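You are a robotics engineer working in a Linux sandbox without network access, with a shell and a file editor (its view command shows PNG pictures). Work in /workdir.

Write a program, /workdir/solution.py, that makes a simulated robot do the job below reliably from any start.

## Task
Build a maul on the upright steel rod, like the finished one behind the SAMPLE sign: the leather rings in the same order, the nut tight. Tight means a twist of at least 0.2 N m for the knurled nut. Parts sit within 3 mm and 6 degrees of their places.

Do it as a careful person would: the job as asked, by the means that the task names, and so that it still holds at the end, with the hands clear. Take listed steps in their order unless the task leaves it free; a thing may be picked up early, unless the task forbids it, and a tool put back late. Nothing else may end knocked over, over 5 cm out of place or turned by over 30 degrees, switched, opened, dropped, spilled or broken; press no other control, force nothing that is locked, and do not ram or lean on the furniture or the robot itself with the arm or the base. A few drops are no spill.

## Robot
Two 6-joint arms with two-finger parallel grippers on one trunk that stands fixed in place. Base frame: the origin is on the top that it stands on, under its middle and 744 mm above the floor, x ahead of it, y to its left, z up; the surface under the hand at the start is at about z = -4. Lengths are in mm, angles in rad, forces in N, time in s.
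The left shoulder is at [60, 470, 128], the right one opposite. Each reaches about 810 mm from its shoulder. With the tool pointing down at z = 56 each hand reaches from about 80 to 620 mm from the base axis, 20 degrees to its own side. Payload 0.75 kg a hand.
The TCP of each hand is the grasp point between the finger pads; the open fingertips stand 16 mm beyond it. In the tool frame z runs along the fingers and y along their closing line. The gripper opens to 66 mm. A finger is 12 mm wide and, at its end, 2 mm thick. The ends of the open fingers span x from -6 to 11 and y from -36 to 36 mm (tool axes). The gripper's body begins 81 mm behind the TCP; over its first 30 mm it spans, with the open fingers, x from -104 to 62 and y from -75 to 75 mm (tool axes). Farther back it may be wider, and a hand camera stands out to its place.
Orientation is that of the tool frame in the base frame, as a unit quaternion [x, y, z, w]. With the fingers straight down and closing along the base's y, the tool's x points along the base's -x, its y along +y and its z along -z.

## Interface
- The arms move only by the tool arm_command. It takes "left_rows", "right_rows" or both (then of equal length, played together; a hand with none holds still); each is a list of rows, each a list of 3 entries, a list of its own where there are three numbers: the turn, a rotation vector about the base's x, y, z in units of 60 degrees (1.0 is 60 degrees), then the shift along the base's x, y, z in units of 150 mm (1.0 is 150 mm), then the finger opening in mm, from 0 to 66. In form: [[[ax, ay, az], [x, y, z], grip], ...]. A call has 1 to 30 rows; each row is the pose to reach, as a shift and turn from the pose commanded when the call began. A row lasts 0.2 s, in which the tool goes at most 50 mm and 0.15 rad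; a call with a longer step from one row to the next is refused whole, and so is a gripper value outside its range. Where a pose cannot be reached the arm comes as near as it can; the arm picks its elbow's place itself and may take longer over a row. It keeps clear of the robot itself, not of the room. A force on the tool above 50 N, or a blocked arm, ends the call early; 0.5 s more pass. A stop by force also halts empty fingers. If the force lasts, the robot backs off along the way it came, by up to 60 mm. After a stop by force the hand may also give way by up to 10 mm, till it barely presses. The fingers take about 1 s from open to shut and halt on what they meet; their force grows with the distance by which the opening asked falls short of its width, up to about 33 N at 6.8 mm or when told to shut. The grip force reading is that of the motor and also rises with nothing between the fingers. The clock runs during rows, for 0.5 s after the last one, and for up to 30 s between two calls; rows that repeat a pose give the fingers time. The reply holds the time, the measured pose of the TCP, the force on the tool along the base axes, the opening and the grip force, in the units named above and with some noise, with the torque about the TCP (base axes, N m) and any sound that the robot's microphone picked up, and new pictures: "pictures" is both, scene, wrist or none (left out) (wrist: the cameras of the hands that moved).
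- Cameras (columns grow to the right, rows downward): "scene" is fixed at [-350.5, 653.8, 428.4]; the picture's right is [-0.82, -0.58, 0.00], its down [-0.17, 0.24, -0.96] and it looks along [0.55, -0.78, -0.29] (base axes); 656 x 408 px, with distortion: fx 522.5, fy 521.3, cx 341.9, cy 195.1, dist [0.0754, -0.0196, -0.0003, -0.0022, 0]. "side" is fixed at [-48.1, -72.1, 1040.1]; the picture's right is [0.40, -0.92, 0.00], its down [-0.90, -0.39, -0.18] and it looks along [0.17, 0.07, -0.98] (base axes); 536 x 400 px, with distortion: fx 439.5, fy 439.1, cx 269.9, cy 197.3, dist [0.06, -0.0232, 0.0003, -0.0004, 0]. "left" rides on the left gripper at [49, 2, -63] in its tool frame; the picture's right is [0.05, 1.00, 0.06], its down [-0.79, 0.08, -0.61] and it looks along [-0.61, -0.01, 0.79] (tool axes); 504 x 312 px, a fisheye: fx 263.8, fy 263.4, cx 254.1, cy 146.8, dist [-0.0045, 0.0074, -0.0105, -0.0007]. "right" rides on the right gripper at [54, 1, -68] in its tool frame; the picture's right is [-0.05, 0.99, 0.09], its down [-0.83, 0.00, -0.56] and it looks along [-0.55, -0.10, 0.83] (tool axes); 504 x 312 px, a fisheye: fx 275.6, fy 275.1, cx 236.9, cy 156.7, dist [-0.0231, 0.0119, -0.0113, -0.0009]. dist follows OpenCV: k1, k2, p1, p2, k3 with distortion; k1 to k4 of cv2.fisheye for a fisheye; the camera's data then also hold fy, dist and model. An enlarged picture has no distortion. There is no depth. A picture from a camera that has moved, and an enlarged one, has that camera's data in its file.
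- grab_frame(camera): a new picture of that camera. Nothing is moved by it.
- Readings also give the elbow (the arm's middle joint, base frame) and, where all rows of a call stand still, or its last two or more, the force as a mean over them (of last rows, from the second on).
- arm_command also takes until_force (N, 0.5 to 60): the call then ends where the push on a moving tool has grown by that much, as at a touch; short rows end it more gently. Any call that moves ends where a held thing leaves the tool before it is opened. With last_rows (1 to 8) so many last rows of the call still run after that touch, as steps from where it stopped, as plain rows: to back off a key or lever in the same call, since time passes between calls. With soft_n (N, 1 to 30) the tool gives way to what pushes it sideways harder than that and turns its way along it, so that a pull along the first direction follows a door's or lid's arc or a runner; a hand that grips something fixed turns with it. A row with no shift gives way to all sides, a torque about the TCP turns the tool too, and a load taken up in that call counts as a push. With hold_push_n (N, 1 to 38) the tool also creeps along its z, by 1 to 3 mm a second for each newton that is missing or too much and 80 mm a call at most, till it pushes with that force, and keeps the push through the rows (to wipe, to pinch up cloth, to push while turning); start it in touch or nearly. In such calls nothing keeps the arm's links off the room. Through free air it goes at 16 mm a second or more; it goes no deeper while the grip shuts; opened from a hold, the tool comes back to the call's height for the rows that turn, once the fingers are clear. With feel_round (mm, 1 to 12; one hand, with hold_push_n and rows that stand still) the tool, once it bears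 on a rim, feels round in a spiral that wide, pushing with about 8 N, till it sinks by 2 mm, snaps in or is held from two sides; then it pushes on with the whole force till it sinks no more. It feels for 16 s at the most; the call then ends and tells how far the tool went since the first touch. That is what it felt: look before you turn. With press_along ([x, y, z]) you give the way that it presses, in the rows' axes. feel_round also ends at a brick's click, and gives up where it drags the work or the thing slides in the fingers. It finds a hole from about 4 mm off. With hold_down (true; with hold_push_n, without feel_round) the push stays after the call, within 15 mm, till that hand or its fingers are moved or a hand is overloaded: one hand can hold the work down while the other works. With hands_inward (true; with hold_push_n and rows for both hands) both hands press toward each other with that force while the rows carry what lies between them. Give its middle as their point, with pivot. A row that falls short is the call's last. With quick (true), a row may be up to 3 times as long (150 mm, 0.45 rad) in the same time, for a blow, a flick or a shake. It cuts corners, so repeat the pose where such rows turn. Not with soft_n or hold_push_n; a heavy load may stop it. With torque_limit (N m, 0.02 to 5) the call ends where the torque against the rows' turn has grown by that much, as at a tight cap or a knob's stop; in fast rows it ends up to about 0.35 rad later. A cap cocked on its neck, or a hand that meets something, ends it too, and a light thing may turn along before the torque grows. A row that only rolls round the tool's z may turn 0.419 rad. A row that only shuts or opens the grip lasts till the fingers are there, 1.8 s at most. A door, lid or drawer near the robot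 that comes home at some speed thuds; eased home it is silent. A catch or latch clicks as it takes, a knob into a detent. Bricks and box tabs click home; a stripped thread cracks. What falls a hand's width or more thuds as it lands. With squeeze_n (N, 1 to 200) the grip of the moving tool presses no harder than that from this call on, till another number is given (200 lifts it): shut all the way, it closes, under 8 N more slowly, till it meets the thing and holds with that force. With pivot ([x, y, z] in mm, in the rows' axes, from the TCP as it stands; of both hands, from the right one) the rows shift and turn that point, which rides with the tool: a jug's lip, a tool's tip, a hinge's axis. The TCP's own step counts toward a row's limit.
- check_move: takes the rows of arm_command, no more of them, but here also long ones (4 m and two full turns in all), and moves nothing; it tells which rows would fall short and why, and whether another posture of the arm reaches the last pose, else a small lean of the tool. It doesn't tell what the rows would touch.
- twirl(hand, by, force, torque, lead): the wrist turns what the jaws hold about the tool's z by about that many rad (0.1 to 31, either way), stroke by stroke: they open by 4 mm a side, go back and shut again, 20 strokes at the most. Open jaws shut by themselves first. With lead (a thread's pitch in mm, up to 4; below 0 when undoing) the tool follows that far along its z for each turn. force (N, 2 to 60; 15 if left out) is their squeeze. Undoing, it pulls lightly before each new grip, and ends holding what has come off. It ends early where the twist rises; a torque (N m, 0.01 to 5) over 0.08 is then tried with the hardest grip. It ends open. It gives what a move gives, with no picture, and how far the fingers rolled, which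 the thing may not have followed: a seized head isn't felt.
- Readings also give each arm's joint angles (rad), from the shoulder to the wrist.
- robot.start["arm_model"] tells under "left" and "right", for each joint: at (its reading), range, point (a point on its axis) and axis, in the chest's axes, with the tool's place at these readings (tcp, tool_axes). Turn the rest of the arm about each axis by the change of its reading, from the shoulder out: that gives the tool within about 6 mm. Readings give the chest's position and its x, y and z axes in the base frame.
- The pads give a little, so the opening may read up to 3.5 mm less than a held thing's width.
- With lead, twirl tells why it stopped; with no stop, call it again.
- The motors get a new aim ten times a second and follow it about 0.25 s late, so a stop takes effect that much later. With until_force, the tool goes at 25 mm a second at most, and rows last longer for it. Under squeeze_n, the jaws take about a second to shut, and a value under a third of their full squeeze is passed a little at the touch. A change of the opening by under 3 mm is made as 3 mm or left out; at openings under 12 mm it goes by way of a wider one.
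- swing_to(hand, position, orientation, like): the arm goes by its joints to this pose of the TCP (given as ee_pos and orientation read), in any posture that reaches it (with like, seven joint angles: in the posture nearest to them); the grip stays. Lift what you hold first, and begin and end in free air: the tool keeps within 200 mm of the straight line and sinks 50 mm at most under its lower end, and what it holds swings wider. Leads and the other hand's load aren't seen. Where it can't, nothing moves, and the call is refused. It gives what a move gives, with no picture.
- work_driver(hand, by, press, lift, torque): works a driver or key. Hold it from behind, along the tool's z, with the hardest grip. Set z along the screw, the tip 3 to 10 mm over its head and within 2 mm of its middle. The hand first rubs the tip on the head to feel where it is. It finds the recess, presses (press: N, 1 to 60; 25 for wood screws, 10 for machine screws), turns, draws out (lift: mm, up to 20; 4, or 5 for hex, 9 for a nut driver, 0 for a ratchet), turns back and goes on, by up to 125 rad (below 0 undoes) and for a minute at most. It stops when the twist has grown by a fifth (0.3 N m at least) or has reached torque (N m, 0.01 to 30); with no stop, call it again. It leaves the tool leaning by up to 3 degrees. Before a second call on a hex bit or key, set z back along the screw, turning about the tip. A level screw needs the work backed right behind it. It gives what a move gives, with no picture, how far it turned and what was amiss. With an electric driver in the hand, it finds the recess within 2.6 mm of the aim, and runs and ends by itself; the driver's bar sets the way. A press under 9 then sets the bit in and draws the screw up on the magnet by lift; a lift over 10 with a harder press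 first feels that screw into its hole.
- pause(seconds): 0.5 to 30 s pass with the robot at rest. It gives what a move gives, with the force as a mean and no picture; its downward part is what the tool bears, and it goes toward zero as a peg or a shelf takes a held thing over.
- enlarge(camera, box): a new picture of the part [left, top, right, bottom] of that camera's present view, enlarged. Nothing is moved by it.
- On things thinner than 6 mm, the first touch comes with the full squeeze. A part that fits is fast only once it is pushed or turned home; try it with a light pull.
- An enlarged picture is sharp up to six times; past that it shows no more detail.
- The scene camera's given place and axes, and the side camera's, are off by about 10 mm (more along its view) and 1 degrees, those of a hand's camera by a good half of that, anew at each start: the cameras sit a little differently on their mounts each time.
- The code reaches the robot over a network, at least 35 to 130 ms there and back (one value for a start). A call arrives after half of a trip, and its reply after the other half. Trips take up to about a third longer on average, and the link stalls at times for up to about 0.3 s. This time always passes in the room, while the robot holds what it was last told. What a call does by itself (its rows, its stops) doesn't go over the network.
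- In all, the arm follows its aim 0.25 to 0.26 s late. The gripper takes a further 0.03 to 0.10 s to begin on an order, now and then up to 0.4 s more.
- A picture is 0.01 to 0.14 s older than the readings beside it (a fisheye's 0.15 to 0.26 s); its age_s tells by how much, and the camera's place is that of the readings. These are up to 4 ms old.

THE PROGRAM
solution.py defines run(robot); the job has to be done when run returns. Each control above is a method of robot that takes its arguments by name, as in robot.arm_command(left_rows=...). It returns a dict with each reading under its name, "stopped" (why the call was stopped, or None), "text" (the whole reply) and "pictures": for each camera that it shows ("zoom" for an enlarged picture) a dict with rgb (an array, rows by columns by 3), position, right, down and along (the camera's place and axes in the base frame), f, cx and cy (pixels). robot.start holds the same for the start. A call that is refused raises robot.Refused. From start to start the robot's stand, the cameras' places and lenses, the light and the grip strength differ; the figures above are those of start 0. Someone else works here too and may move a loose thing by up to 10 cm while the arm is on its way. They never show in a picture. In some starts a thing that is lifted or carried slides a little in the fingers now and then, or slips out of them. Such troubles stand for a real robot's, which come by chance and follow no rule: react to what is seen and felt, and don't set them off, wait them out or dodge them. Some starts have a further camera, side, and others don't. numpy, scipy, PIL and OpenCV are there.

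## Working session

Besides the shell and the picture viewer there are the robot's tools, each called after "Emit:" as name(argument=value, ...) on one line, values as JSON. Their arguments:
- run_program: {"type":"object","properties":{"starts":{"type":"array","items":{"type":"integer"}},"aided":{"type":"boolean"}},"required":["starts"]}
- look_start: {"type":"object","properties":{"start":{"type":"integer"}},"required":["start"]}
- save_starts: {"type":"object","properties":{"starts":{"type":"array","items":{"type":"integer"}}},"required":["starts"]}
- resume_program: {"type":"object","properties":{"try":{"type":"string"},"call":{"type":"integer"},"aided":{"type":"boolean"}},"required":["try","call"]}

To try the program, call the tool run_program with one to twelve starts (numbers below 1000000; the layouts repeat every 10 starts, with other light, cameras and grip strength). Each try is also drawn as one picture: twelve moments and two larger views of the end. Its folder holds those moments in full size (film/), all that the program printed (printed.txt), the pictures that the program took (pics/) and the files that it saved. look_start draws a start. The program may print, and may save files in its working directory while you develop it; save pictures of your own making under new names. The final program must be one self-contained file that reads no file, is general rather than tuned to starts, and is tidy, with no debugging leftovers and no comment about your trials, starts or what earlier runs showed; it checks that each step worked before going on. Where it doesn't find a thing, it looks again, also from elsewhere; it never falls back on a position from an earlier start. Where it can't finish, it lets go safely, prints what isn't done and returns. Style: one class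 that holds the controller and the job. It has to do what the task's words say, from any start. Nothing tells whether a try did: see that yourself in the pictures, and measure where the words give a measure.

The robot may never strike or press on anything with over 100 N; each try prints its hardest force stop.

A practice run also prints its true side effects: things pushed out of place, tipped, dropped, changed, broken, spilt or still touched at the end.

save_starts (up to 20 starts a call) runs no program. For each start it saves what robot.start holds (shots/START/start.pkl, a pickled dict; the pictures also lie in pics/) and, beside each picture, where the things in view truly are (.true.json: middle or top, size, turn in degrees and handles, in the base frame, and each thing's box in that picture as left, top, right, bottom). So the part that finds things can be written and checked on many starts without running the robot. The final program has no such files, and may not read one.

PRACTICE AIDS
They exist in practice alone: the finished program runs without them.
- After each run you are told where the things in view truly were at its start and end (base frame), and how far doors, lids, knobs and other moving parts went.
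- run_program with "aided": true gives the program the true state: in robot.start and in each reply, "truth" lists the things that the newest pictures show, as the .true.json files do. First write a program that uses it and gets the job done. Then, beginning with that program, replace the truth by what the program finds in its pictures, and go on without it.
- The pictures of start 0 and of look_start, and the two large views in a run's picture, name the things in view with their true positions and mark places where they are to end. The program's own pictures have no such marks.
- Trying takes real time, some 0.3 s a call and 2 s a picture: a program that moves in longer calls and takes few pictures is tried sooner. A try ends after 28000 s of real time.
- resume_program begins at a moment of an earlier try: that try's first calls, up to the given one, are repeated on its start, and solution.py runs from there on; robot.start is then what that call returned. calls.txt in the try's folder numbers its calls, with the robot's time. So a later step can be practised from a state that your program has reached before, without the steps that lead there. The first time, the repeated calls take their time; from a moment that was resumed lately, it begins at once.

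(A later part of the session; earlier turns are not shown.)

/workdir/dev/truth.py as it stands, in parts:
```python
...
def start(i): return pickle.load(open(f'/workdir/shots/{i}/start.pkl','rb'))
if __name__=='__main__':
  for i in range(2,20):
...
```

View /tmp/m.png

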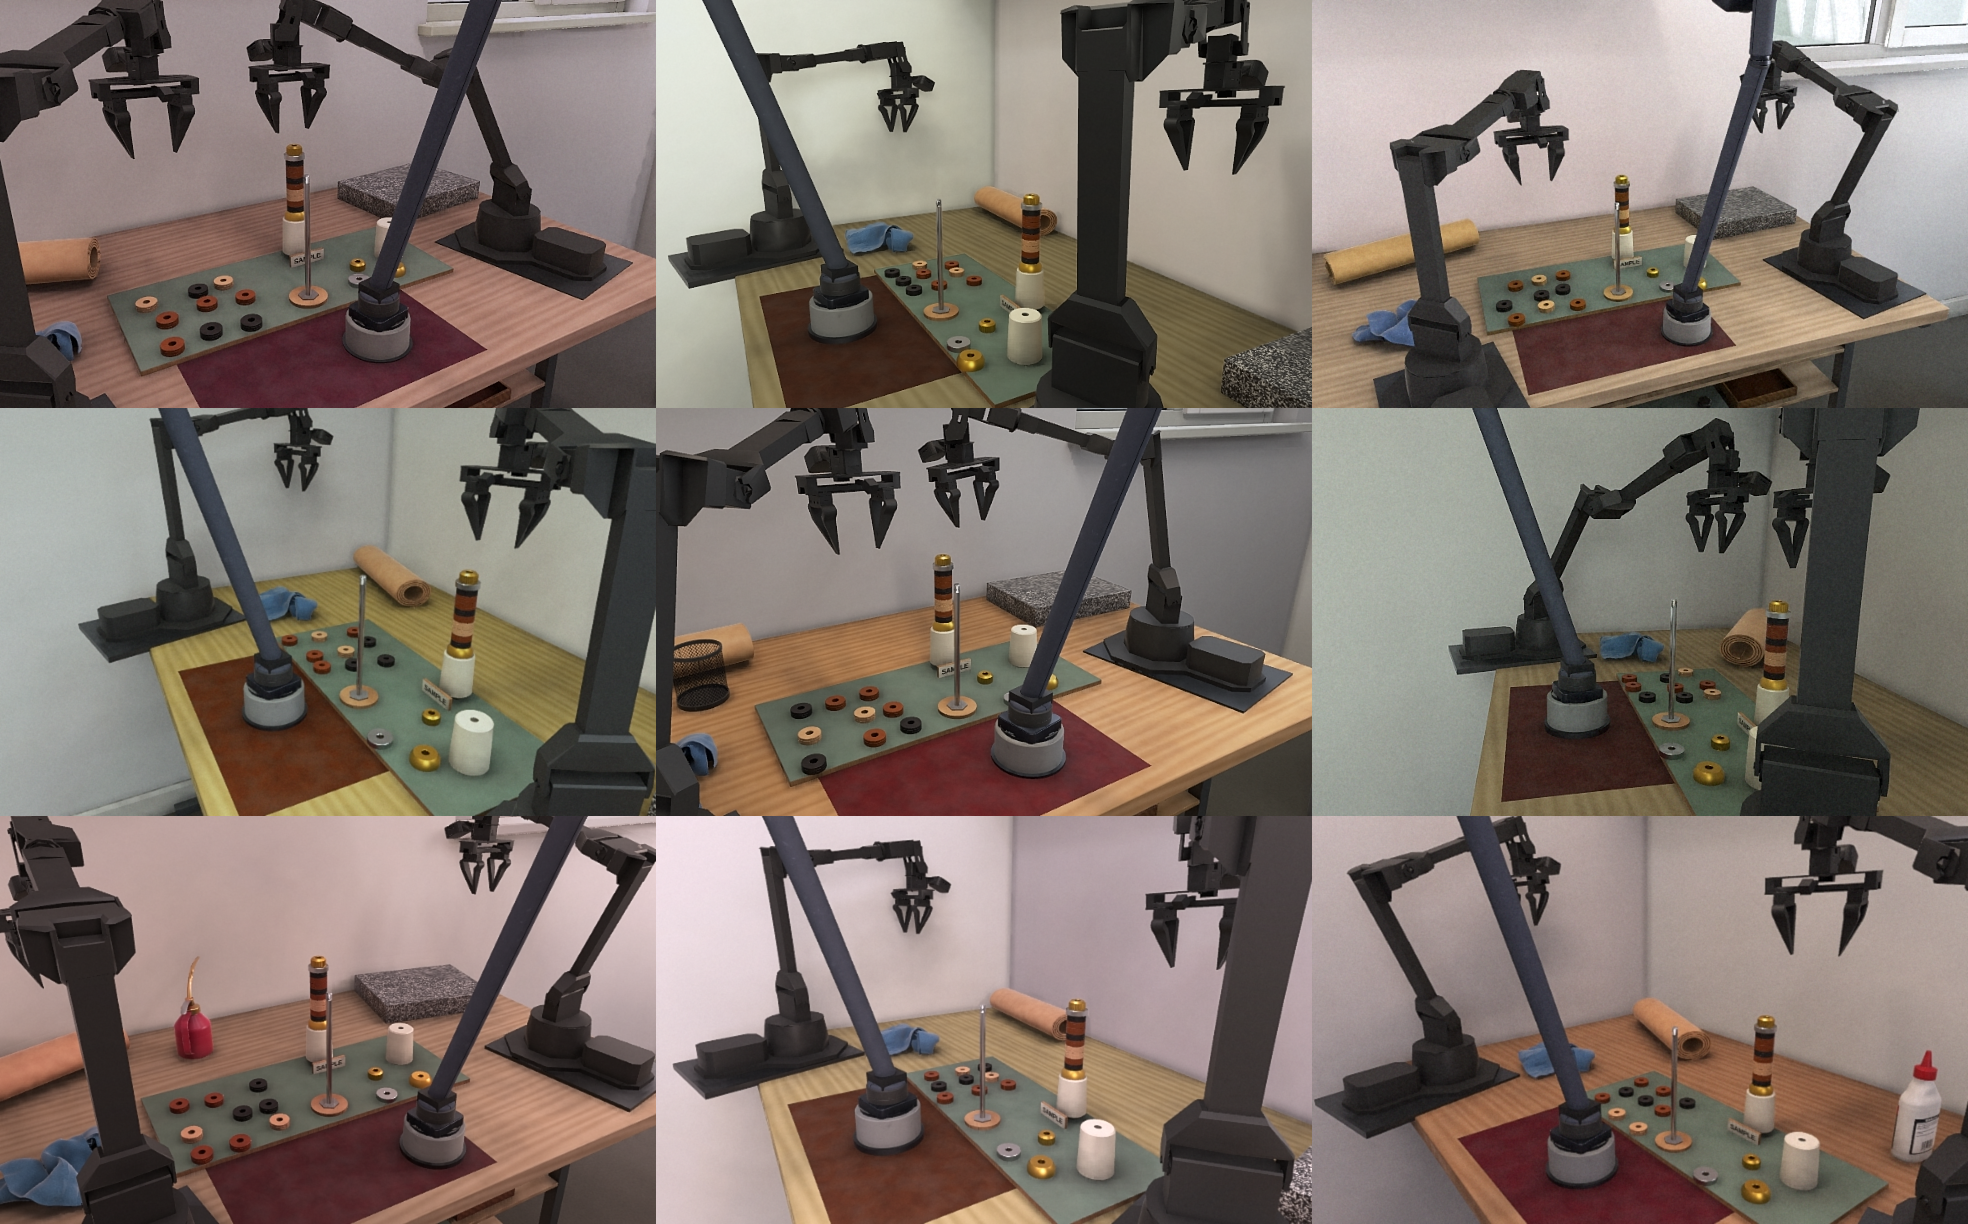

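View /tmp/m2.png

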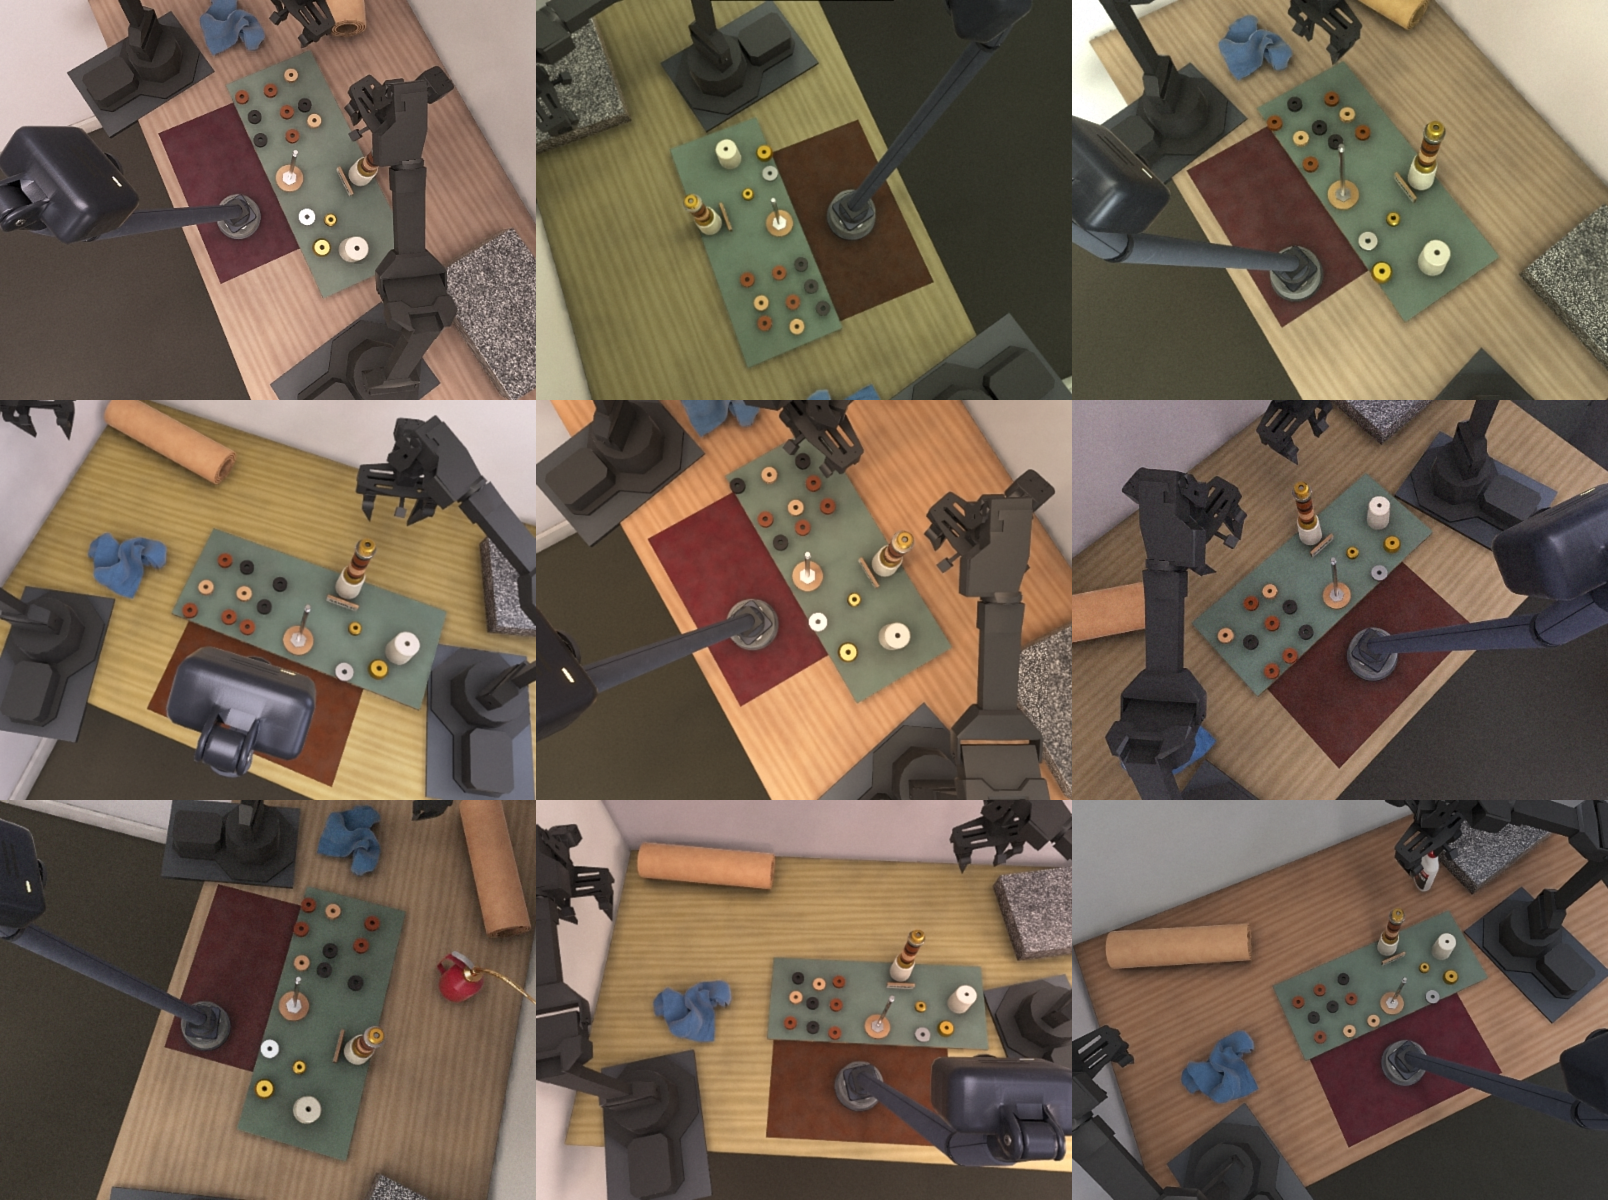

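```bash
cd /workdir && cat > solution.py <<'E'
import numpy as np, cv2, time, os, sys
def proj(p,X):
    d=np.array(X)-p['position']; c=np.array([d@p['right'],d@p['down'],d@p['along']])
    return p['cx']+p['f']*c[0]/c[2], p['cy']+p['f']*c[1]/c[2]
def run(robot):
    print(os.getcwd(), sys.version, cv2.__version__, np.__version__, [m for m in dir(robot) if m[0]!='_'])
    s=robot.start
    print(s['truth'][-3:] if isinstance(s['truth'],list) else s['truth'])
    def z(cam,box):
        t=time.time()
        r=robot.enlarge(camera=cam,box=[int(b) for b in box])
        p=r['pictures']['zoom']
        print(cam,box,{a:(b if a!='rgb' else b.shape) for a,b in p.items()},r.get('time'),time.time()-t, list(r))
    z('scene',[260,135,370,203])
    z('scene',[260,195,370,263])
    z('scene',[300,240,410,308])
    z('scene',[180,10,380,134])
    z('side',[275,195,365,262])
    z('right',[190,30,274,82])
    r=robot.grab_frame(camera='left'); print(r['text'])
E
```

```text
(no output)
```

Emit:
run_program(starts=[0], aided=true)

```text
start 0: the program ran to its end; ended at 1 s after 7 calls; force stops 0; side effects: none; picture: runs/002_start0/film.png
truly, at the start (base frame, mm): maul head middle [141.0, -193.0, 42.0], turned 124.0 degrees; brass collar middle [56.0, -152.0, 13.0], turned -1.0 degrees; black leather ring middle [208.0, 119.0, 11.0], turned -89.0 degrees; tan leather ring middle [281.0, 106.0, 11.0], turned 172.0 degrees; undyed leather ring middle [307.0, 233.0, 11.0], turned -13.0 degrees; undyed leather ring middle [154.0, 214.0, 11.0], turned 173.0 degrees; tan leather ring middle [226.0, 258.0, 11.0], turned 93.0 degrees; black leather ring middle [140.0, 129.0, 11.0], turned -125.0 degrees; tan leather ring middle [174.0, 271.0, 11.0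], turned 37.0 degrees; tan leather ring middle [230.0, 171.0, 11.0], turned 113.0 degrees; black leather ring middle [296.0, 172.0, 11.0], turned -70.0 degrees; steel pommel middle [82.0, -81.0, 10.0], turned -57.0 degrees; knurled nut middle [142.0, -120.0, 13.0], turned 61.0 degrees; finished maul middle [274.0, -76.0, 120.0], turned -105.0 degrees; maul rod middle [134.0, 27.0, 118.0], turned -105.0 degrees; maul job board middle [206.0, 7.0, 12.0], turned -105.0 degrees
truly, at the end (base frame, mm): maul head middle [141.0, -193.0, 42.0], turned 124.0 degrees; brass collar middle [56.0, -152.0, 13.0], turned -1.0 degrees; black leather ring middle [208.0, 119.0, 11.0], turned -89.0 degrees; tan leather ring middle [281.0, 106.0, 11.0], turned 172.0 degrees; undyed leather ring middle [307.0, 233.0, 11.0], turned -13.0 degrees; undyed leather ring middle [154.0, 214.0, 11.0], turned 173.0 degrees; tan leather ring middle [226.0, 258.0, 11.0], turned 93.0 degrees; black leather ring middle [140.0, 129.0, 11.0], turned -125.0 degrees; tan leather ring middle [174.0, 271.0, 11.0], turned 37.0 degrees; tan leather ring middle [230.0, 171.0, 11.0], turned 113.0 degrees; black leather ring middle [296.0, 172.0, 11.0], turned -70.0 degrees; steel pommel middle [82.0, -81.0, 10.0], turned -57.0 degrees; knurled nut middle [142.0, -120.0, 13.0], turned 61.0 degrees; finished maul middle [274.0, -76.0, 120.0], turned -105.0 degrees; maul rod middle [134.0, 27.0, 118.0], turned -105.0 degrees; maul job board middle [206.0, 7.0, 12.0], turned -105.0 degrees
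rd', 'centre': [206.0, 7.0, 12.0], 'size': [591.0, 243.0, 33.0], 'yaw': -105.0, 'tilt': 0, 'foot_top_z': [-4.0, 28.0]}]
scene [260, 135, 370, 203] {'position': array([-350.5,  653.8,  428.4]), 'right': array([-0.8157, -0.5784,  0.    ]), 'down': array([-0.1679,  0.2368, -0.9569]), 'along': array([ 0.5535, -0.7806, -0.2903]), 'f': 3121.0, 'cx': 488.0, 'cy': 361.7, 'age_s': 0.114, 'rgb': (412, 656, 3)} None 0.526885986328125 ['stopped', 'text', '5.97 times; it has an f, cx and cy of its own', 'truth', 'pictures']
scene [260, 195, 370, 263] {'position': array([-350.5,  653.8,  428.4]), 'right': array([-0.8157, -0.5784,  0.    ]), 'down': array([-0.1679,  0.2368, -0.9569]), 'along': array([ 0.5535, -0.7806, -0.2903]), 'f': 3121.0, 'cx': 488.0, 'cy': 2.8, 'age_s': 0.127, 'rgb': (412, 656, 3)} None 0.40767788887023926 ['stopped', 'text', '5.97 times; it has an f, cx and cy of its own', 'truth', 'pictures']
scene [300, 240, 410, 308] {'position': array([-350.5,  653.8,  428.4]), 'right': array([-0.8157, -0.5784,  0.    ]), 'down': array([-0.1679,  0.2368, -0.9569]), 'along': array([ 0.5535, -0.7806, -0.2903]), 'f': 3121.0, 'cx': 249.6, 'cy': -265.5, 'age_s': 0.13, 'rgb': (412, 656, 3)} None 0.4216578006744385 ['stopped', 'text', '5.97 times; it has an f, cx and cy of its own', 'truth', 'pictures']
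scene [180, 10, 380, 134] {'position': array([-350.5,  653.8,  428.4]), 'right': array([-0.8157, -0.5784,  0.    ]), 'down': array([-0.1679,  0.2368, -0.9569]), 'along': array([ 0.5535, -0.7806, -0.2903]), 'f': 1728.3, 'cx': 530.0, 'cy': 610.0, 'age_s': 0.076, 'rgb': (412, 656, 3)} None 0.4259052276611328 ['stopped', 'text', '3.31 times; it has an f, cx and cy of its own', 'truth', 'pictures']
side [275, 195, 365, 262] {'position': array([ -48.1,  -72.1, 1040.1]), 'right': array([ 0.3985, -0.9172,  0.    ]), 'down': array([-0.9014, -0.3917, -0.1844]), 'along': array([ 0.1692,  0.0735, -0.9828]), 'f': 2595.5, 'cx': -27.4, 'cy': 13.4, 'age_s': 0.062, 'rgb': (396, 536, 3)} None 0.3464338779449463 ['stopped', 'text', '5.91 times; it has an f, cx and cy of its own', 'truth', 'pictures']
right [190, 30, 274, 82] {'position': array([231. , -51. , 360.7]), 'right': array([ 0.0475,  0.9933, -0.1053]), 'down': array([0.837 , 0.0179, 0.5468]), 'along': array([ 0.5451, -0.1141, -0.8306]), 'f': 1511.1, 'cx': 281.6, 'cy': 844.0, 'age_s': 0.179, 'rgb': (504, 504, 3)} None 0.603093147277832 ['stopped', 'text', '5.48 times; it has an f, cx and cy of its own', 'truth', 'pictures']
taken
```

```bash
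cd /workdir && ls -R runs/002_start0 | head -50; head -c 900 runs/002_start0/printed.txt; cat runs/002_start0/calls.txt; cat > dev/mont.py <<'E'
import cv2,numpy as np,sys
def mont(files,out='/tmp/m.png',cols=3,w=500):
    ims=[cv2.imread(f) if isinstance(f,str) else f for f in files]
    ims=[cv2.resize(i,(w,int(i.shape[0]*w/i.shape[1])),interpolation=cv2.INTER_AREA) for i in ims]
    for f,i in zip(files,ims):
        if isinstance(f,str): cv2.putText(i,f.split('/')[-1][:-4],(3,12),0,0.4,(0,255,255),1)
    rows=[]
    for k in range(0,len(ims),cols):
        r=ims[k:k+cols]; h=max(i.shape[0] for i in r)
        row=np.zeros((h,w*cols,3),np.uint8)
        for j,i in enumerate(r): row[:i.shape[0],j*w:j*w+w]=i
        rows.append(row)
    cv2.imwrite(out,np.vstack(rows))
if __name__=='__main__':
    mont(sys.argv[3:],cols=int(sys.argv[1]),w=int(sys.argv[2]))
E
python3 dev/mont.py 3 560 runs/002_start0/pics/*zoom*.png
```

```text
runs/002_start0:
calls.txt
film
film.png
pics
printed.txt
solution.py

runs/002_start0/film:
00_0s.png
01_0s.png
02_0s.png
03_0s.png
04_0s.png
05_0s.png
06_1s.png
07_1s.png
08_1s.png
09_1s.png
10_1s.png
11_1s.png

runs/002_start0/pics:
000_left.json
000_left.png
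000_right.json
000_right.png
000_scene.json
000_scene.png
000_side.json
000_side.png
001_zoom.json
001_zoom.png
002_zoom.json
002_zoom.png
003_zoom.json
003_zoom.png
004_zoom.json
004_zoom.png
005_zoom.json
005_zoom.png
006_zoom.json
006_zoom.png
007_left.json
007_left.png
/workdir/runs/002_start0 3.13.15 (main, Aug  5 2026, 12:25:43) [GCC 15.3.0] 4.12.0 2.3.5 ['Refused', 'start']
[{'name': 'finished maul', 'centre': [274.0, -76.0, 120.0], 'size': [57.0, 57.0, 229.0], 'yaw': -105.0, 'tilt': 0, 'foot_top_z': [5.0, 235.0]}, {'name': 'maul rod', 'centre': [134.0, 27.0, 118.0], 'size': [32.0, 37.0, 226.0], 'yaw': -105.0, 'tilt': 0, 'foot_top_z': [5.0, 231.0]}, {'name': 'maul job board', 'centre': [206.0, 7.0, 12.0], 'size': [591.0, 243.0, 33.0], 'yaw': -105.0, 'tilt': 0, 'foot_top_z': [-4.0, 28.0]}]
scene [260, 135, 370, 203] {'position': array([-350.5,  653.8,  428.4]), 'right': array([-0.8157, -0.5784,  0.    ]), 'down': array([-0.1679,  0.2368, -0.9569]), 'along': array([ 0.5535, -0.7806, -0.2903]), 'f': 3121.0, 'cx': 488.0, 'cy': 361.7, 'age_s': 0.114, 'rgb': (412, 656, 3)} None 0.526885986328125 ['stopped', 'text', '5.97 times; it has an f, cx and cy of i1 0.1 s enlarge
2 0.1 s enlarge
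3 0.2 s enlarge
4 0.3 s enlarge
5 0.4 s enlarge
6 0.5 s enlarge
7 0.5 s grab_frame
```

View /tmp/m.png

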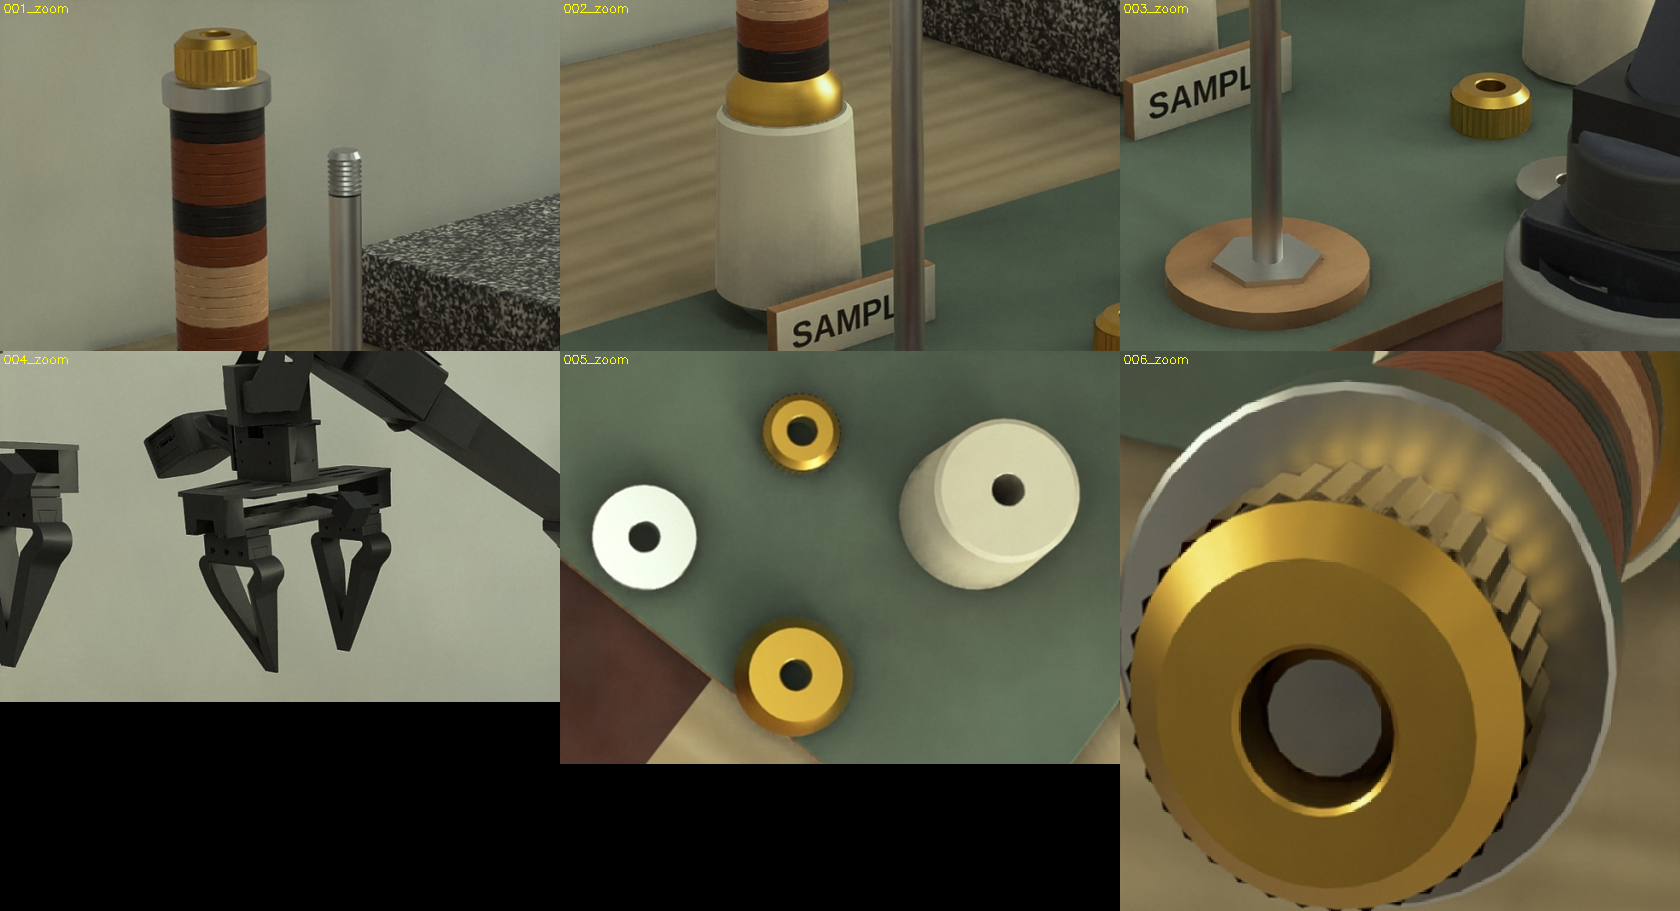

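```bash
cd /workdir && cat > dev/lib.py <<'E'
import numpy as np, cv2, time, pickle
from scipy.spatial.transform import Rotation as Rot
np.set_printoptions(precision=2,suppress=True,linewidth=180)
DOWN=np.diag([-1.,1,-1])
def down(yaw=0,pitch=0,roll=0):
    return Rot.from_euler('z',yaw,degrees=True).as_matrix()@Rot.from_euler('y',pitch,degrees=True).as_matrix()@Rot.from_euler('x',roll,degrees=True).as_matrix()@DOWN
def camR(p): return np.array([p['right'],p['down'],p['along']]).T
def proj_cam(p,c):
    c=np.atleast_2d(c); m=p.get('model')
    if m=='fisheye':
        r=np.hypot(c[:,0],c[:,1])+1e-12; t=np.arctan2(r,c[:,2]); k=p['dist']
        d=t*(1+k[0]*t**2+k[1]*t**4+k[2]*t**6+k[3]*t**8); x=c[:,0]*d/r;y=c[:,1]*d/r
    else:
        x=c[:,0]/c[:,2];y=c[:,1]/c[:,2]
        if m=='radial':
            k=p['dist'];r2=x*x+y*y;g=1+k[0]*r2+k[1]*r2**2+k[4]*r2**3
            x,y=x*g+2*k[2]*x*y+k[3]*(r2+2*x*x),y*g+k[2]*(r2+2*y*y)+2*k[3]*x*y
    return np.stack([p['cx']+p['f']*x,p['cy']+p.get('fy',p['f'])*y],1)
def proj(p,X): return proj_cam(p,(np.atleast_2d(X)-p['position'])@camR(p))
def fk(model,q):
    R=np.eye(3);t=np.zeros(3)
    for a,pt,q0,qq in zip(model['axis'],model['point'],model['at'],q):
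        a=np.array(a)
        if not a.any(): continue
        r=Rot.from_rotvec(a/np.linalg.norm(a)*(qq-q0)).as_matrix(); pt=np.array(pt)
        t=t+R@(pt-r@pt);R=R@r
    return R@np.array(model['tcp'])+t+[0,0,128], R@np.array(model['tool_axes']).T
class Bot:
    def __init__(s,robot):
        s.r=robot;s.last=dict(robot.start);s.grip={'left':66,'right':66};s.log=[]
    def upd(s,r):
        s.last.update(r);return r
    def pos(s,h): return np.array(s.last[h+'_ee_pos'])
    def rot(s,h): return Rot.from_quat(s.last[h+'_orientation']).as_matrix()
    def q(s,h): return np.array(s.last[h+'_joint angles'])
    def F(s,h): return np.array(s.last[h+'_ft_force'])
    def rel(s,h,d=(0,0,0),w=(0,0,0),grip=None,step=30,hold=0,**k):
        d=np.array(d,float);w=np.array(w,float)
        if grip is not None:s.grip[h]=grip
        n=int(max(1,np.ceil(np.linalg.norm(d)/step),np.ceil(np.linalg.norm(w)/0.13)))
        rows=[[list(w*min(i,n)/n/(np.pi/3)),list(d*min(i,n)/n/150),s.grip[h]] for i in range(1,n+1+hold)]
        r=s.upd(s.r.arm_command(**{h+'_rows':rows},**k))
        if r['stopped']: print('STOPPED',r['stopped'])
        return r
    def go(s,h,p,R=None,**k):
        w=np.zeros(3) if R is None else Rot.from_matrix(R@s.rot(h).T).as_rotvec()
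        return s.rel(h,np.array(p)-s.pos(h),w,**k)
    def pic(s,cam,box=None,tag=None):
        r=s.r.grab_frame(camera=cam) if box is None else s.r.enlarge(camera=cam,box=[int(round(b)) for b in box])
        p=r['pictures'][cam if box is None else 'zoom']
        s.log.append(dict(tag=tag,cam=cam,pic=p,read={k:v for k,v in s.last.items() if k not in('pictures','text','truth')},truth=r.get('truth')))
        return p
    def save(s): pickle.dump(s.log,open('log.pkl','wb'))
E
cat > solution.py <<'E'
import sys; sys.path.insert(0,'/workdir/dev')
from lib import *
def run(robot):
    b=Bot(robot);h='left'
    b.log.append(dict(tag='start',truth=robot.start['truth'],model=robot.start['arm_model']))
    b.go('right',[300,-350,330],down())
    def shot(p,R):
        r=b.go(h,p,R,hold=1)
        e=Rot.from_matrix(b.rot(h)@R.T).as_rotvec(degrees=True)
        print(p,'err',b.pos(h)-p,e,'F',b.F(h),'q',b.q(h),r['time'])
        b.pic(h,tag='cal')
    for p,R in [([220,200,280],down(0,35)),([200,180,200],down(0,35)),([200,180,130],down(0,35)),([170,180,130],down(0,10)),([150,200,90],down(0,0)),
        ([200,260,120],down(-45,10)),([230,290,120],down(-90,0)),([230,220,160],down(-90,30)),([290,250,140],down(-135,10)),([230,220,160],down(-90,30)),([230,290,120],down(-90,0)),
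        ([200,260,200],down(-30,25,-15)),([200,180,200],down(0,35)),([200,180,300],down(0,25)),([134,27,310],down(45,0)),([134,27,270],down(60,0)),([144,27,270],down(60,0)),([134,27,270],down(60,0)),([124,27,270],down(60,0)),([134,27,270],down(60,0)),([134,37,270],down(60,0)),([134,27,270],down(60,0)),([134,17,270],down(60,0)),([134,27,270],down(60,0)),([134,27,260],down(60,0)),([134,27,270],down(60,0))]:
        shot(p,R)
    print(b.last['text'])
    for ax in range(3):
        for sg in (1,-1):
            p0=b.pos(h)
            for i in range(6):
                d=np.zeros(3);d[ax]=sg*1.5
                b.rel(h,d); print(ax,sg*1.5*(i+1),b.pos(h)-p0,b.F(h))
                if i%2: b.pic(h,tag='cal')
    b.save()
E
```

```text
(no output)
```

Emit:
run_program(starts=[0], aided=true)

```text
start 0: the program ran to its end; ended at 73 s after 107 calls; force stops 0; side effects: none; picture: runs/003_start0/film.png
truly, at the start (base frame, mm): maul head middle [141.0, -193.0, 42.0], turned 124.0 degrees; brass collar middle [56.0, -152.0, 13.0], turned -1.0 degrees; black leather ring middle [208.0, 119.0, 11.0], turned -89.0 degrees; tan leather ring middle [281.0, 106.0, 11.0], turned 172.0 degrees; undyed leather ring middle [307.0, 233.0, 11.0], turned -13.0 degrees; undyed leather ring middle [154.0, 214.0, 11.0], turned 173.0 degrees; tan leather ring middle [226.0, 258.0, 11.0], turned 93.0 degrees; black leather ring middle [140.0, 129.0, 11.0], turned -125.0 degrees; tan leather ring middle [174.0, 271.0, 11.0], turned 37.0 degrees; tan leather ring middle [230.0, 171.0, 11.0], turned 113.0 degrees; black leather ring middle [296.0, 172.0, 11.0], turned -70.0 degrees; steel pommel middle [82.0, -81.0, 10.0], turned -57.0 degrees; knurled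 nut middle [142.0, -120.0, 13.0], turned 61.0 degrees; finished maul middle [274.0, -76.0, 120.0], turned -105.0 degrees; maul rod middle [134.0, 27.0, 118.0], turned -105.0 degrees; maul job board middle [206.0, 7.0, 12.0], turned -105.0 degrees
truly, at the end (base frame, mm): maul head middle [141.0, -193.0, 42.0], turned 124.0 degrees; brass collar middle [56.0, -152.0, 13.0], turned -1.0 degrees; black leather ring middle [208.0, 119.0, 11.0], turned -89.0 degrees; tan leather ring middle [281.0, 106.0, 11.0], turned 172.0 degrees; undyed leather ring middle [307.0, 233.0, 11.0], turned -13.0 degrees; undyed leather ring middle [154.0, 214.0, 11.0], turned 173.0 degrees; tan leather ring middle [226.0, 258.0, 11.0], turned 93.0 degrees; black leather ring middle [140.0, 129.0, 11.0], turned -125.0 degrees; tan leather ring middle [174.0, 271.0, 11.0], turned 37.0 degrees; tan leather ring middle [230.0, 171.0, 11.0], turned 113.0 degrees; black leather ring middle [296.0, 172.0, 11.0], turned -70.0 degrees; steel pommel middle [82.0, -81.0, 10.0], turned -57.0 degrees; knurled nut middle [142.0, -120.0, 13.0], turned 61.0 degrees; maul rod middle [134.0, 27.0, 118.0], turned -105.0 degrees; finished maul middle [274.0, -76.0, 120.0], turned -105.0 degrees; maul job board middle [206.0, 7.0, 12.0], turned -105.0 degrees
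[1.41 0.38 0.   0.93 0.   1.85 2.45] 41.4
[134, 27, 260] err [-0.5  1.5  0.3] [ 0.06 -0.1  -0.25] F [ 0.7 -6.8  2.9] q [ 1.41  0.34  0.    1.   -0.    1.8   2.45] 42.4
[134, 27, 270] err [-1.3  2.5  8. ] [-0.97 -0.16 -0.16] F [-1.   6.1 -3.2] q [1.41 0.34 0.   0.94 0.   1.84 2.45] 43.6
time: 43.6
left_ee_pos: [132.7, 29.5, 278.0]
left_orientation: [-0.499, 0.867, -0.008, -0.003]
left_ft_force: [-1.0, 6.1, -3.2]
left_ft_torque: [-0.15, -0.03, 0.0]
left_opening: 66.0
left_grip_force: 0.1
left_joint angles: [1.407, 0.339, 0.0, 0.941, 0.002, 1.845, 2.45]
left_elbow: [84.8, 316.0, 391.1]
right_ee_pos: [301.6, -350.1, 333.8]
right_orientation: [0.001, 1.0, 0.003, -0.004]
right_ft_force: [3.7, 1.2, 2.2]
right_ft_torque: [-0.04, 0.04, -0.03]
right_opening: 66.0
right_grip_force: 0.1
right_joint angles: [0.456, -0.236, 0.0, 1.466, 0.009, 1.916, 0.459]
right_elbow: [48.9, -475.1, 434.0]
left joints allow a turn about the tool's z of: [5.411, -0.524]
chest position: [-0.1, -0.1, 128.0]
chest axes: [[1.0, 0.0, 0.0], [0.0, 1.0, 0.0], [0.0, 0.0, 1.0]]
0 1.5 [ 1.4 -0.7 -0.4] [-1.   6.4 -3.3]
0 3.0 [ 2.7 -0.5  0.3] [-0.9  5.  -2. ]
0 4.5 [ 4.6 -0.4 -0.3] [-1.1  5.4 -2.8]
0 6.0 [5.7 0.  0.4] [-1.6  5.3 -2.8]
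0 7.5 [ 7.9 -0.7  0.1] [-0.7  5.2 -4.3]
0 9.0 [ 9.4 -0.6  0.4] [-0.5  2.3 -0.6]
0 -1.5 [ 0.1  0.  -0.1] [-0.7  4.  -2.4]
0 -3.0 [ 0.1  0.  -0.1] [-0.4  1.6  0. ]
0 -4.5 [-0.9  0.2 -0.1] [0.1 0.  1.2]
0 -6.0 [-2.8 -0.3  0. ] [-0.2  2.  -0.2]
0 -7.5 [-4.2 -0.3 -0.1] [ 0.6 -1.   1.3]
0 -9.0 [-6.3 -0.9 -0.3] [-0.1 -1.6  2. ]
1 1.5 [-0.3  0.7 -1.9] [ 1.1 -5.2  4. ]
1 3.0 [-0.3  1.3 -5.9] [ 0.1 -6.3  2.8]
1 4.5 [-0.4  2.2 -7.6] [ 1.5 -7.7  3.1]
1 6.0 [-0.5  3.6 -7.5] [ 1.2 -7.8  3.8]
1 7.5 [-1.1  5.4 -7. ] [ 1.2 -7.5  3.2]
1 9.0 [-1.2  6.9 -7.6] [ 2.5 -7.6  2.6]
1 -1.5 [0. 0. 0.] [ 1.6 -3.   1.2]
1 -3.0 [-0.1 -0.3  0.9] [-1.   1.  -2.3]
1 -4.5 [ 0.4 -1.5  4.9] [-1.   4.3 -3.3]
1 -6.0 [ 0.3 -2.3  7.6] [-0.8  6.4 -3.2]
1 -7.5 [ 0.4 -3.3  7.4] [-0.5  6.6 -3.8]
1 -9.0 [ 0.9 -5.   7.8] [-0.6  5.7 -3.9]
2 1.5 [ 0.1 -0.3  0.6] [-1.2  5.5 -3.7]
2 3.0 [-0.1  0.2  2.3] [-1.1  5.6 -3.7]
2 4.5 [-0.1  0.   3.6] [-0.8  6.8 -3. ]
2 6.0 [-0.2 -0.4  5.4] [-0.5  5.9 -4.4]
2 7.5 [-0.1 -0.1  6.9] [-1.9  6.5 -4.6]
2 9.0 [-0.1 -0.5  8. ] [-0.9  5.9 -4. ]
2 -1.5 [0.  0.1 0. ] [-0.3  1.4 -0.2]
2 -3.0 [ 0.1 -0.1 -2.1] [ 0.3 -0.8  1.2]
2 -4.5 [ 0.2 -0.4 -2.5] [ 0.8 -2.7  2. ]
2 -6.0 [ 0.4 -0.9 -4.4] [ 0.  -1.9  2.8]
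2 -7.5 [ 0.2 -1.4 -7.7] [ 1.1 -2.9  1.6]
2 -9.0 [  0.4  -1.3 -11. ] [ 1.4 -5.1  4. ]
```

```bash
cd /workdir && head -24 runs/003_start0/printed.txt | cut -c1-150; python3 dev/mont.py 4 400 $(ls runs/003_start0/pics/*_left.png | sed -n '2,17p')
```

```text
[220, 200, 280] err [-0.3  0.1  4.4] [-0.44 -0.92  0.14] F [-0.5  0.1  1.9] q [0.78 0.08 0.   1.4  0.47 2.06 0.92] 4.6
[200, 180, 200] err [0.4 1.7 0.5] [0.21 0.17 0.66] F [-0.1 -0.2  2.9] q [0.84 0.1  0.   1.66 0.46 1.79 0.86] 6.0
[200, 180, 130] err [-0.4  0.8 -0.5] [0.14 0.17 0.07] F [0.6 0.3 2.1] q [0.85 0.17 0.   1.81 0.45 1.59 0.76] 7.5
[170, 180, 130] err [ 0.6  0.3 -5.7] [ 0.97  0.78 -0.77] F [ 2.8 -3.7  0.7] q [ 1.1  -0.04  0.    1.98  0.17  1.3   1.04] 9.1
[150, 200, 90] err [-1.2 -0.4  1.1] [ 0.34 -0.23 -0.11] F [ 2.  -3.6  0.3] q [ 1.26 -0.13  0.    2.19 -0.01  1.08  1.25] 10.4
[200, 260, 120] err [-2.9  0.9  0.5] [-0.69  1.08  0.37] F [ 0.   1.2 -1.8] q [ 0.95 -0.17  0.    2.14  0.05  1.35  0.15] 12.6
[230, 290, 120] err [ 2.  -1.8  0.9] [-0.08  0.89 -0.08] F [ 1.8 -2.8  1. ] q [ 0.81 -0.28  0.    2.23  0.01  1.2  -0.77] 14.9
[230, 220, 160] err [-0.4  2.  -0.1] [-0.43  0.01 -0.33] F [-2.2  2.9 -1.4] q [ 1.12  0.13  0.    1.72 -0.22  1.75 -0.45] 16.7
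[290, 250, 140] err [ 0.3 -2.8 -2.5] [0.45 0.87 0.18] F [ 2.2 -3.1  1.4] q [ 0.87 -0.06  0.    1.96 -0.18  1.28 -1.43] 19.0
[230, 220, 160] err [0.7 3.  2.4] [ 0.51 -1.08 -0.96] F [-0.6  3.  -1.4] q [ 1.13  0.13  0.    1.72 -0.25  1.76 -0.44] 21.2
[230, 290, 120] err [-0.5 -3.2  0.2] [0.41 0.57 0.65] F [ 1.8 -3.5  0.8] q [ 0.82 -0.28  0.    2.24  0.    1.2  -0.74] 23.1
[200, 260, 200] err [-1.8  2.2 -0.3] [ 0.7  -0.71 -0.21] F [-2.7  1.7 -1.6] q [ 0.73 -0.14  0.    1.91  0.33  1.75  0.26] 25.9
[200, 180, 200] err [ 2.6  0.3 -0.6] [ 0.03 -0.7   0.11] F [-2.2  2.6 -1.1] q [0.85 0.11 0.   1.65 0.45 1.79 0.85] 27.6
[200, 180, 300] err [ 3.1 -3.4 -5.2] [0.97 1.13 0.14] F [ 0.6 -0.4 -1.7] q [0.91 0.07 0.   1.33 0.38 2.02 1.03] 29.3
[134, 27, 310] err [-2.7  0.3  4.5] [ 0.89 -1.24 -0.95] F [-1.3  7.4 -5.5] q [ 1.42  0.46  0.    0.6  -0.03  2.08  2.18] 31.5
[134, 27, 270] err [-0.7 -2.9 -8.4] [ 1.15 -0.39 -0.1 ] F [ 0.9 -7.7  3.9] q [ 1.41  0.38  0.    0.94 -0.01  1.84  2.45] 33.0
[144, 27, 270] err [ 1.   0.8 -2. ] [0.26 0.02 0.26] F [ 1.3 -3.9  0.3] q [1.38 0.36 0.   0.94 0.   1.85 2.43] 34.0
[134, 27, 270] err [ 1.1 -0.7 -0.7] [0.1  0.06 0.1 ] F [ 0.9 -2.9 -1.4] q [1.4  0.36 0.   0.94 0.   1.85 2.45] 35.1
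[124, 27, 270] err [0.2 0.5 2.8] [-0.36 -0.07 -0.25] F [ 1.3 -7.8  3.3] q [1.43 0.35 0.   0.95 0.   1.84 2.47] 36.1
[134, 27, 270] err [-1.6  1.6  2.7] [-0.41  0.03  0.16] F [ 0.1  1.4 -2.4] q [1.41 0.34 0.   0.95 0.   1.84 2.46] 37.2
[134, 37, 270] err [-0.8 -2.1 -1.7] [0.45 0.13 0.16] F [ 1.  -8.2  3. ] q [1.4  0.33 0.   0.99 0.   1.83 2.45] 38.2
[134, 27, 270] err [-0.2  3.8  6.6] [-0.87 -0.1  -0.25] F [-1.   6.2 -4.2] q [1.4  0.33 0.   0.95 0.   1.84 2.44] 39.3
[134, 17, 270] err [ 1.1  0.1 -0.2] [-0.1  -0.06  0.1 ] F [-0.6  5.9 -3.2] q [1.41 0.4  0.   0.87 0.   1.87 2.45] 40.3
[134, 27, 270] err [ 0.  -4.1 -7.8] [0.97 0.16 0.1 ] F [ 0.8 -8.2  3.5] q [1.41 0.38 0.   0.93 0.   1.85 2.45] 41.4
```

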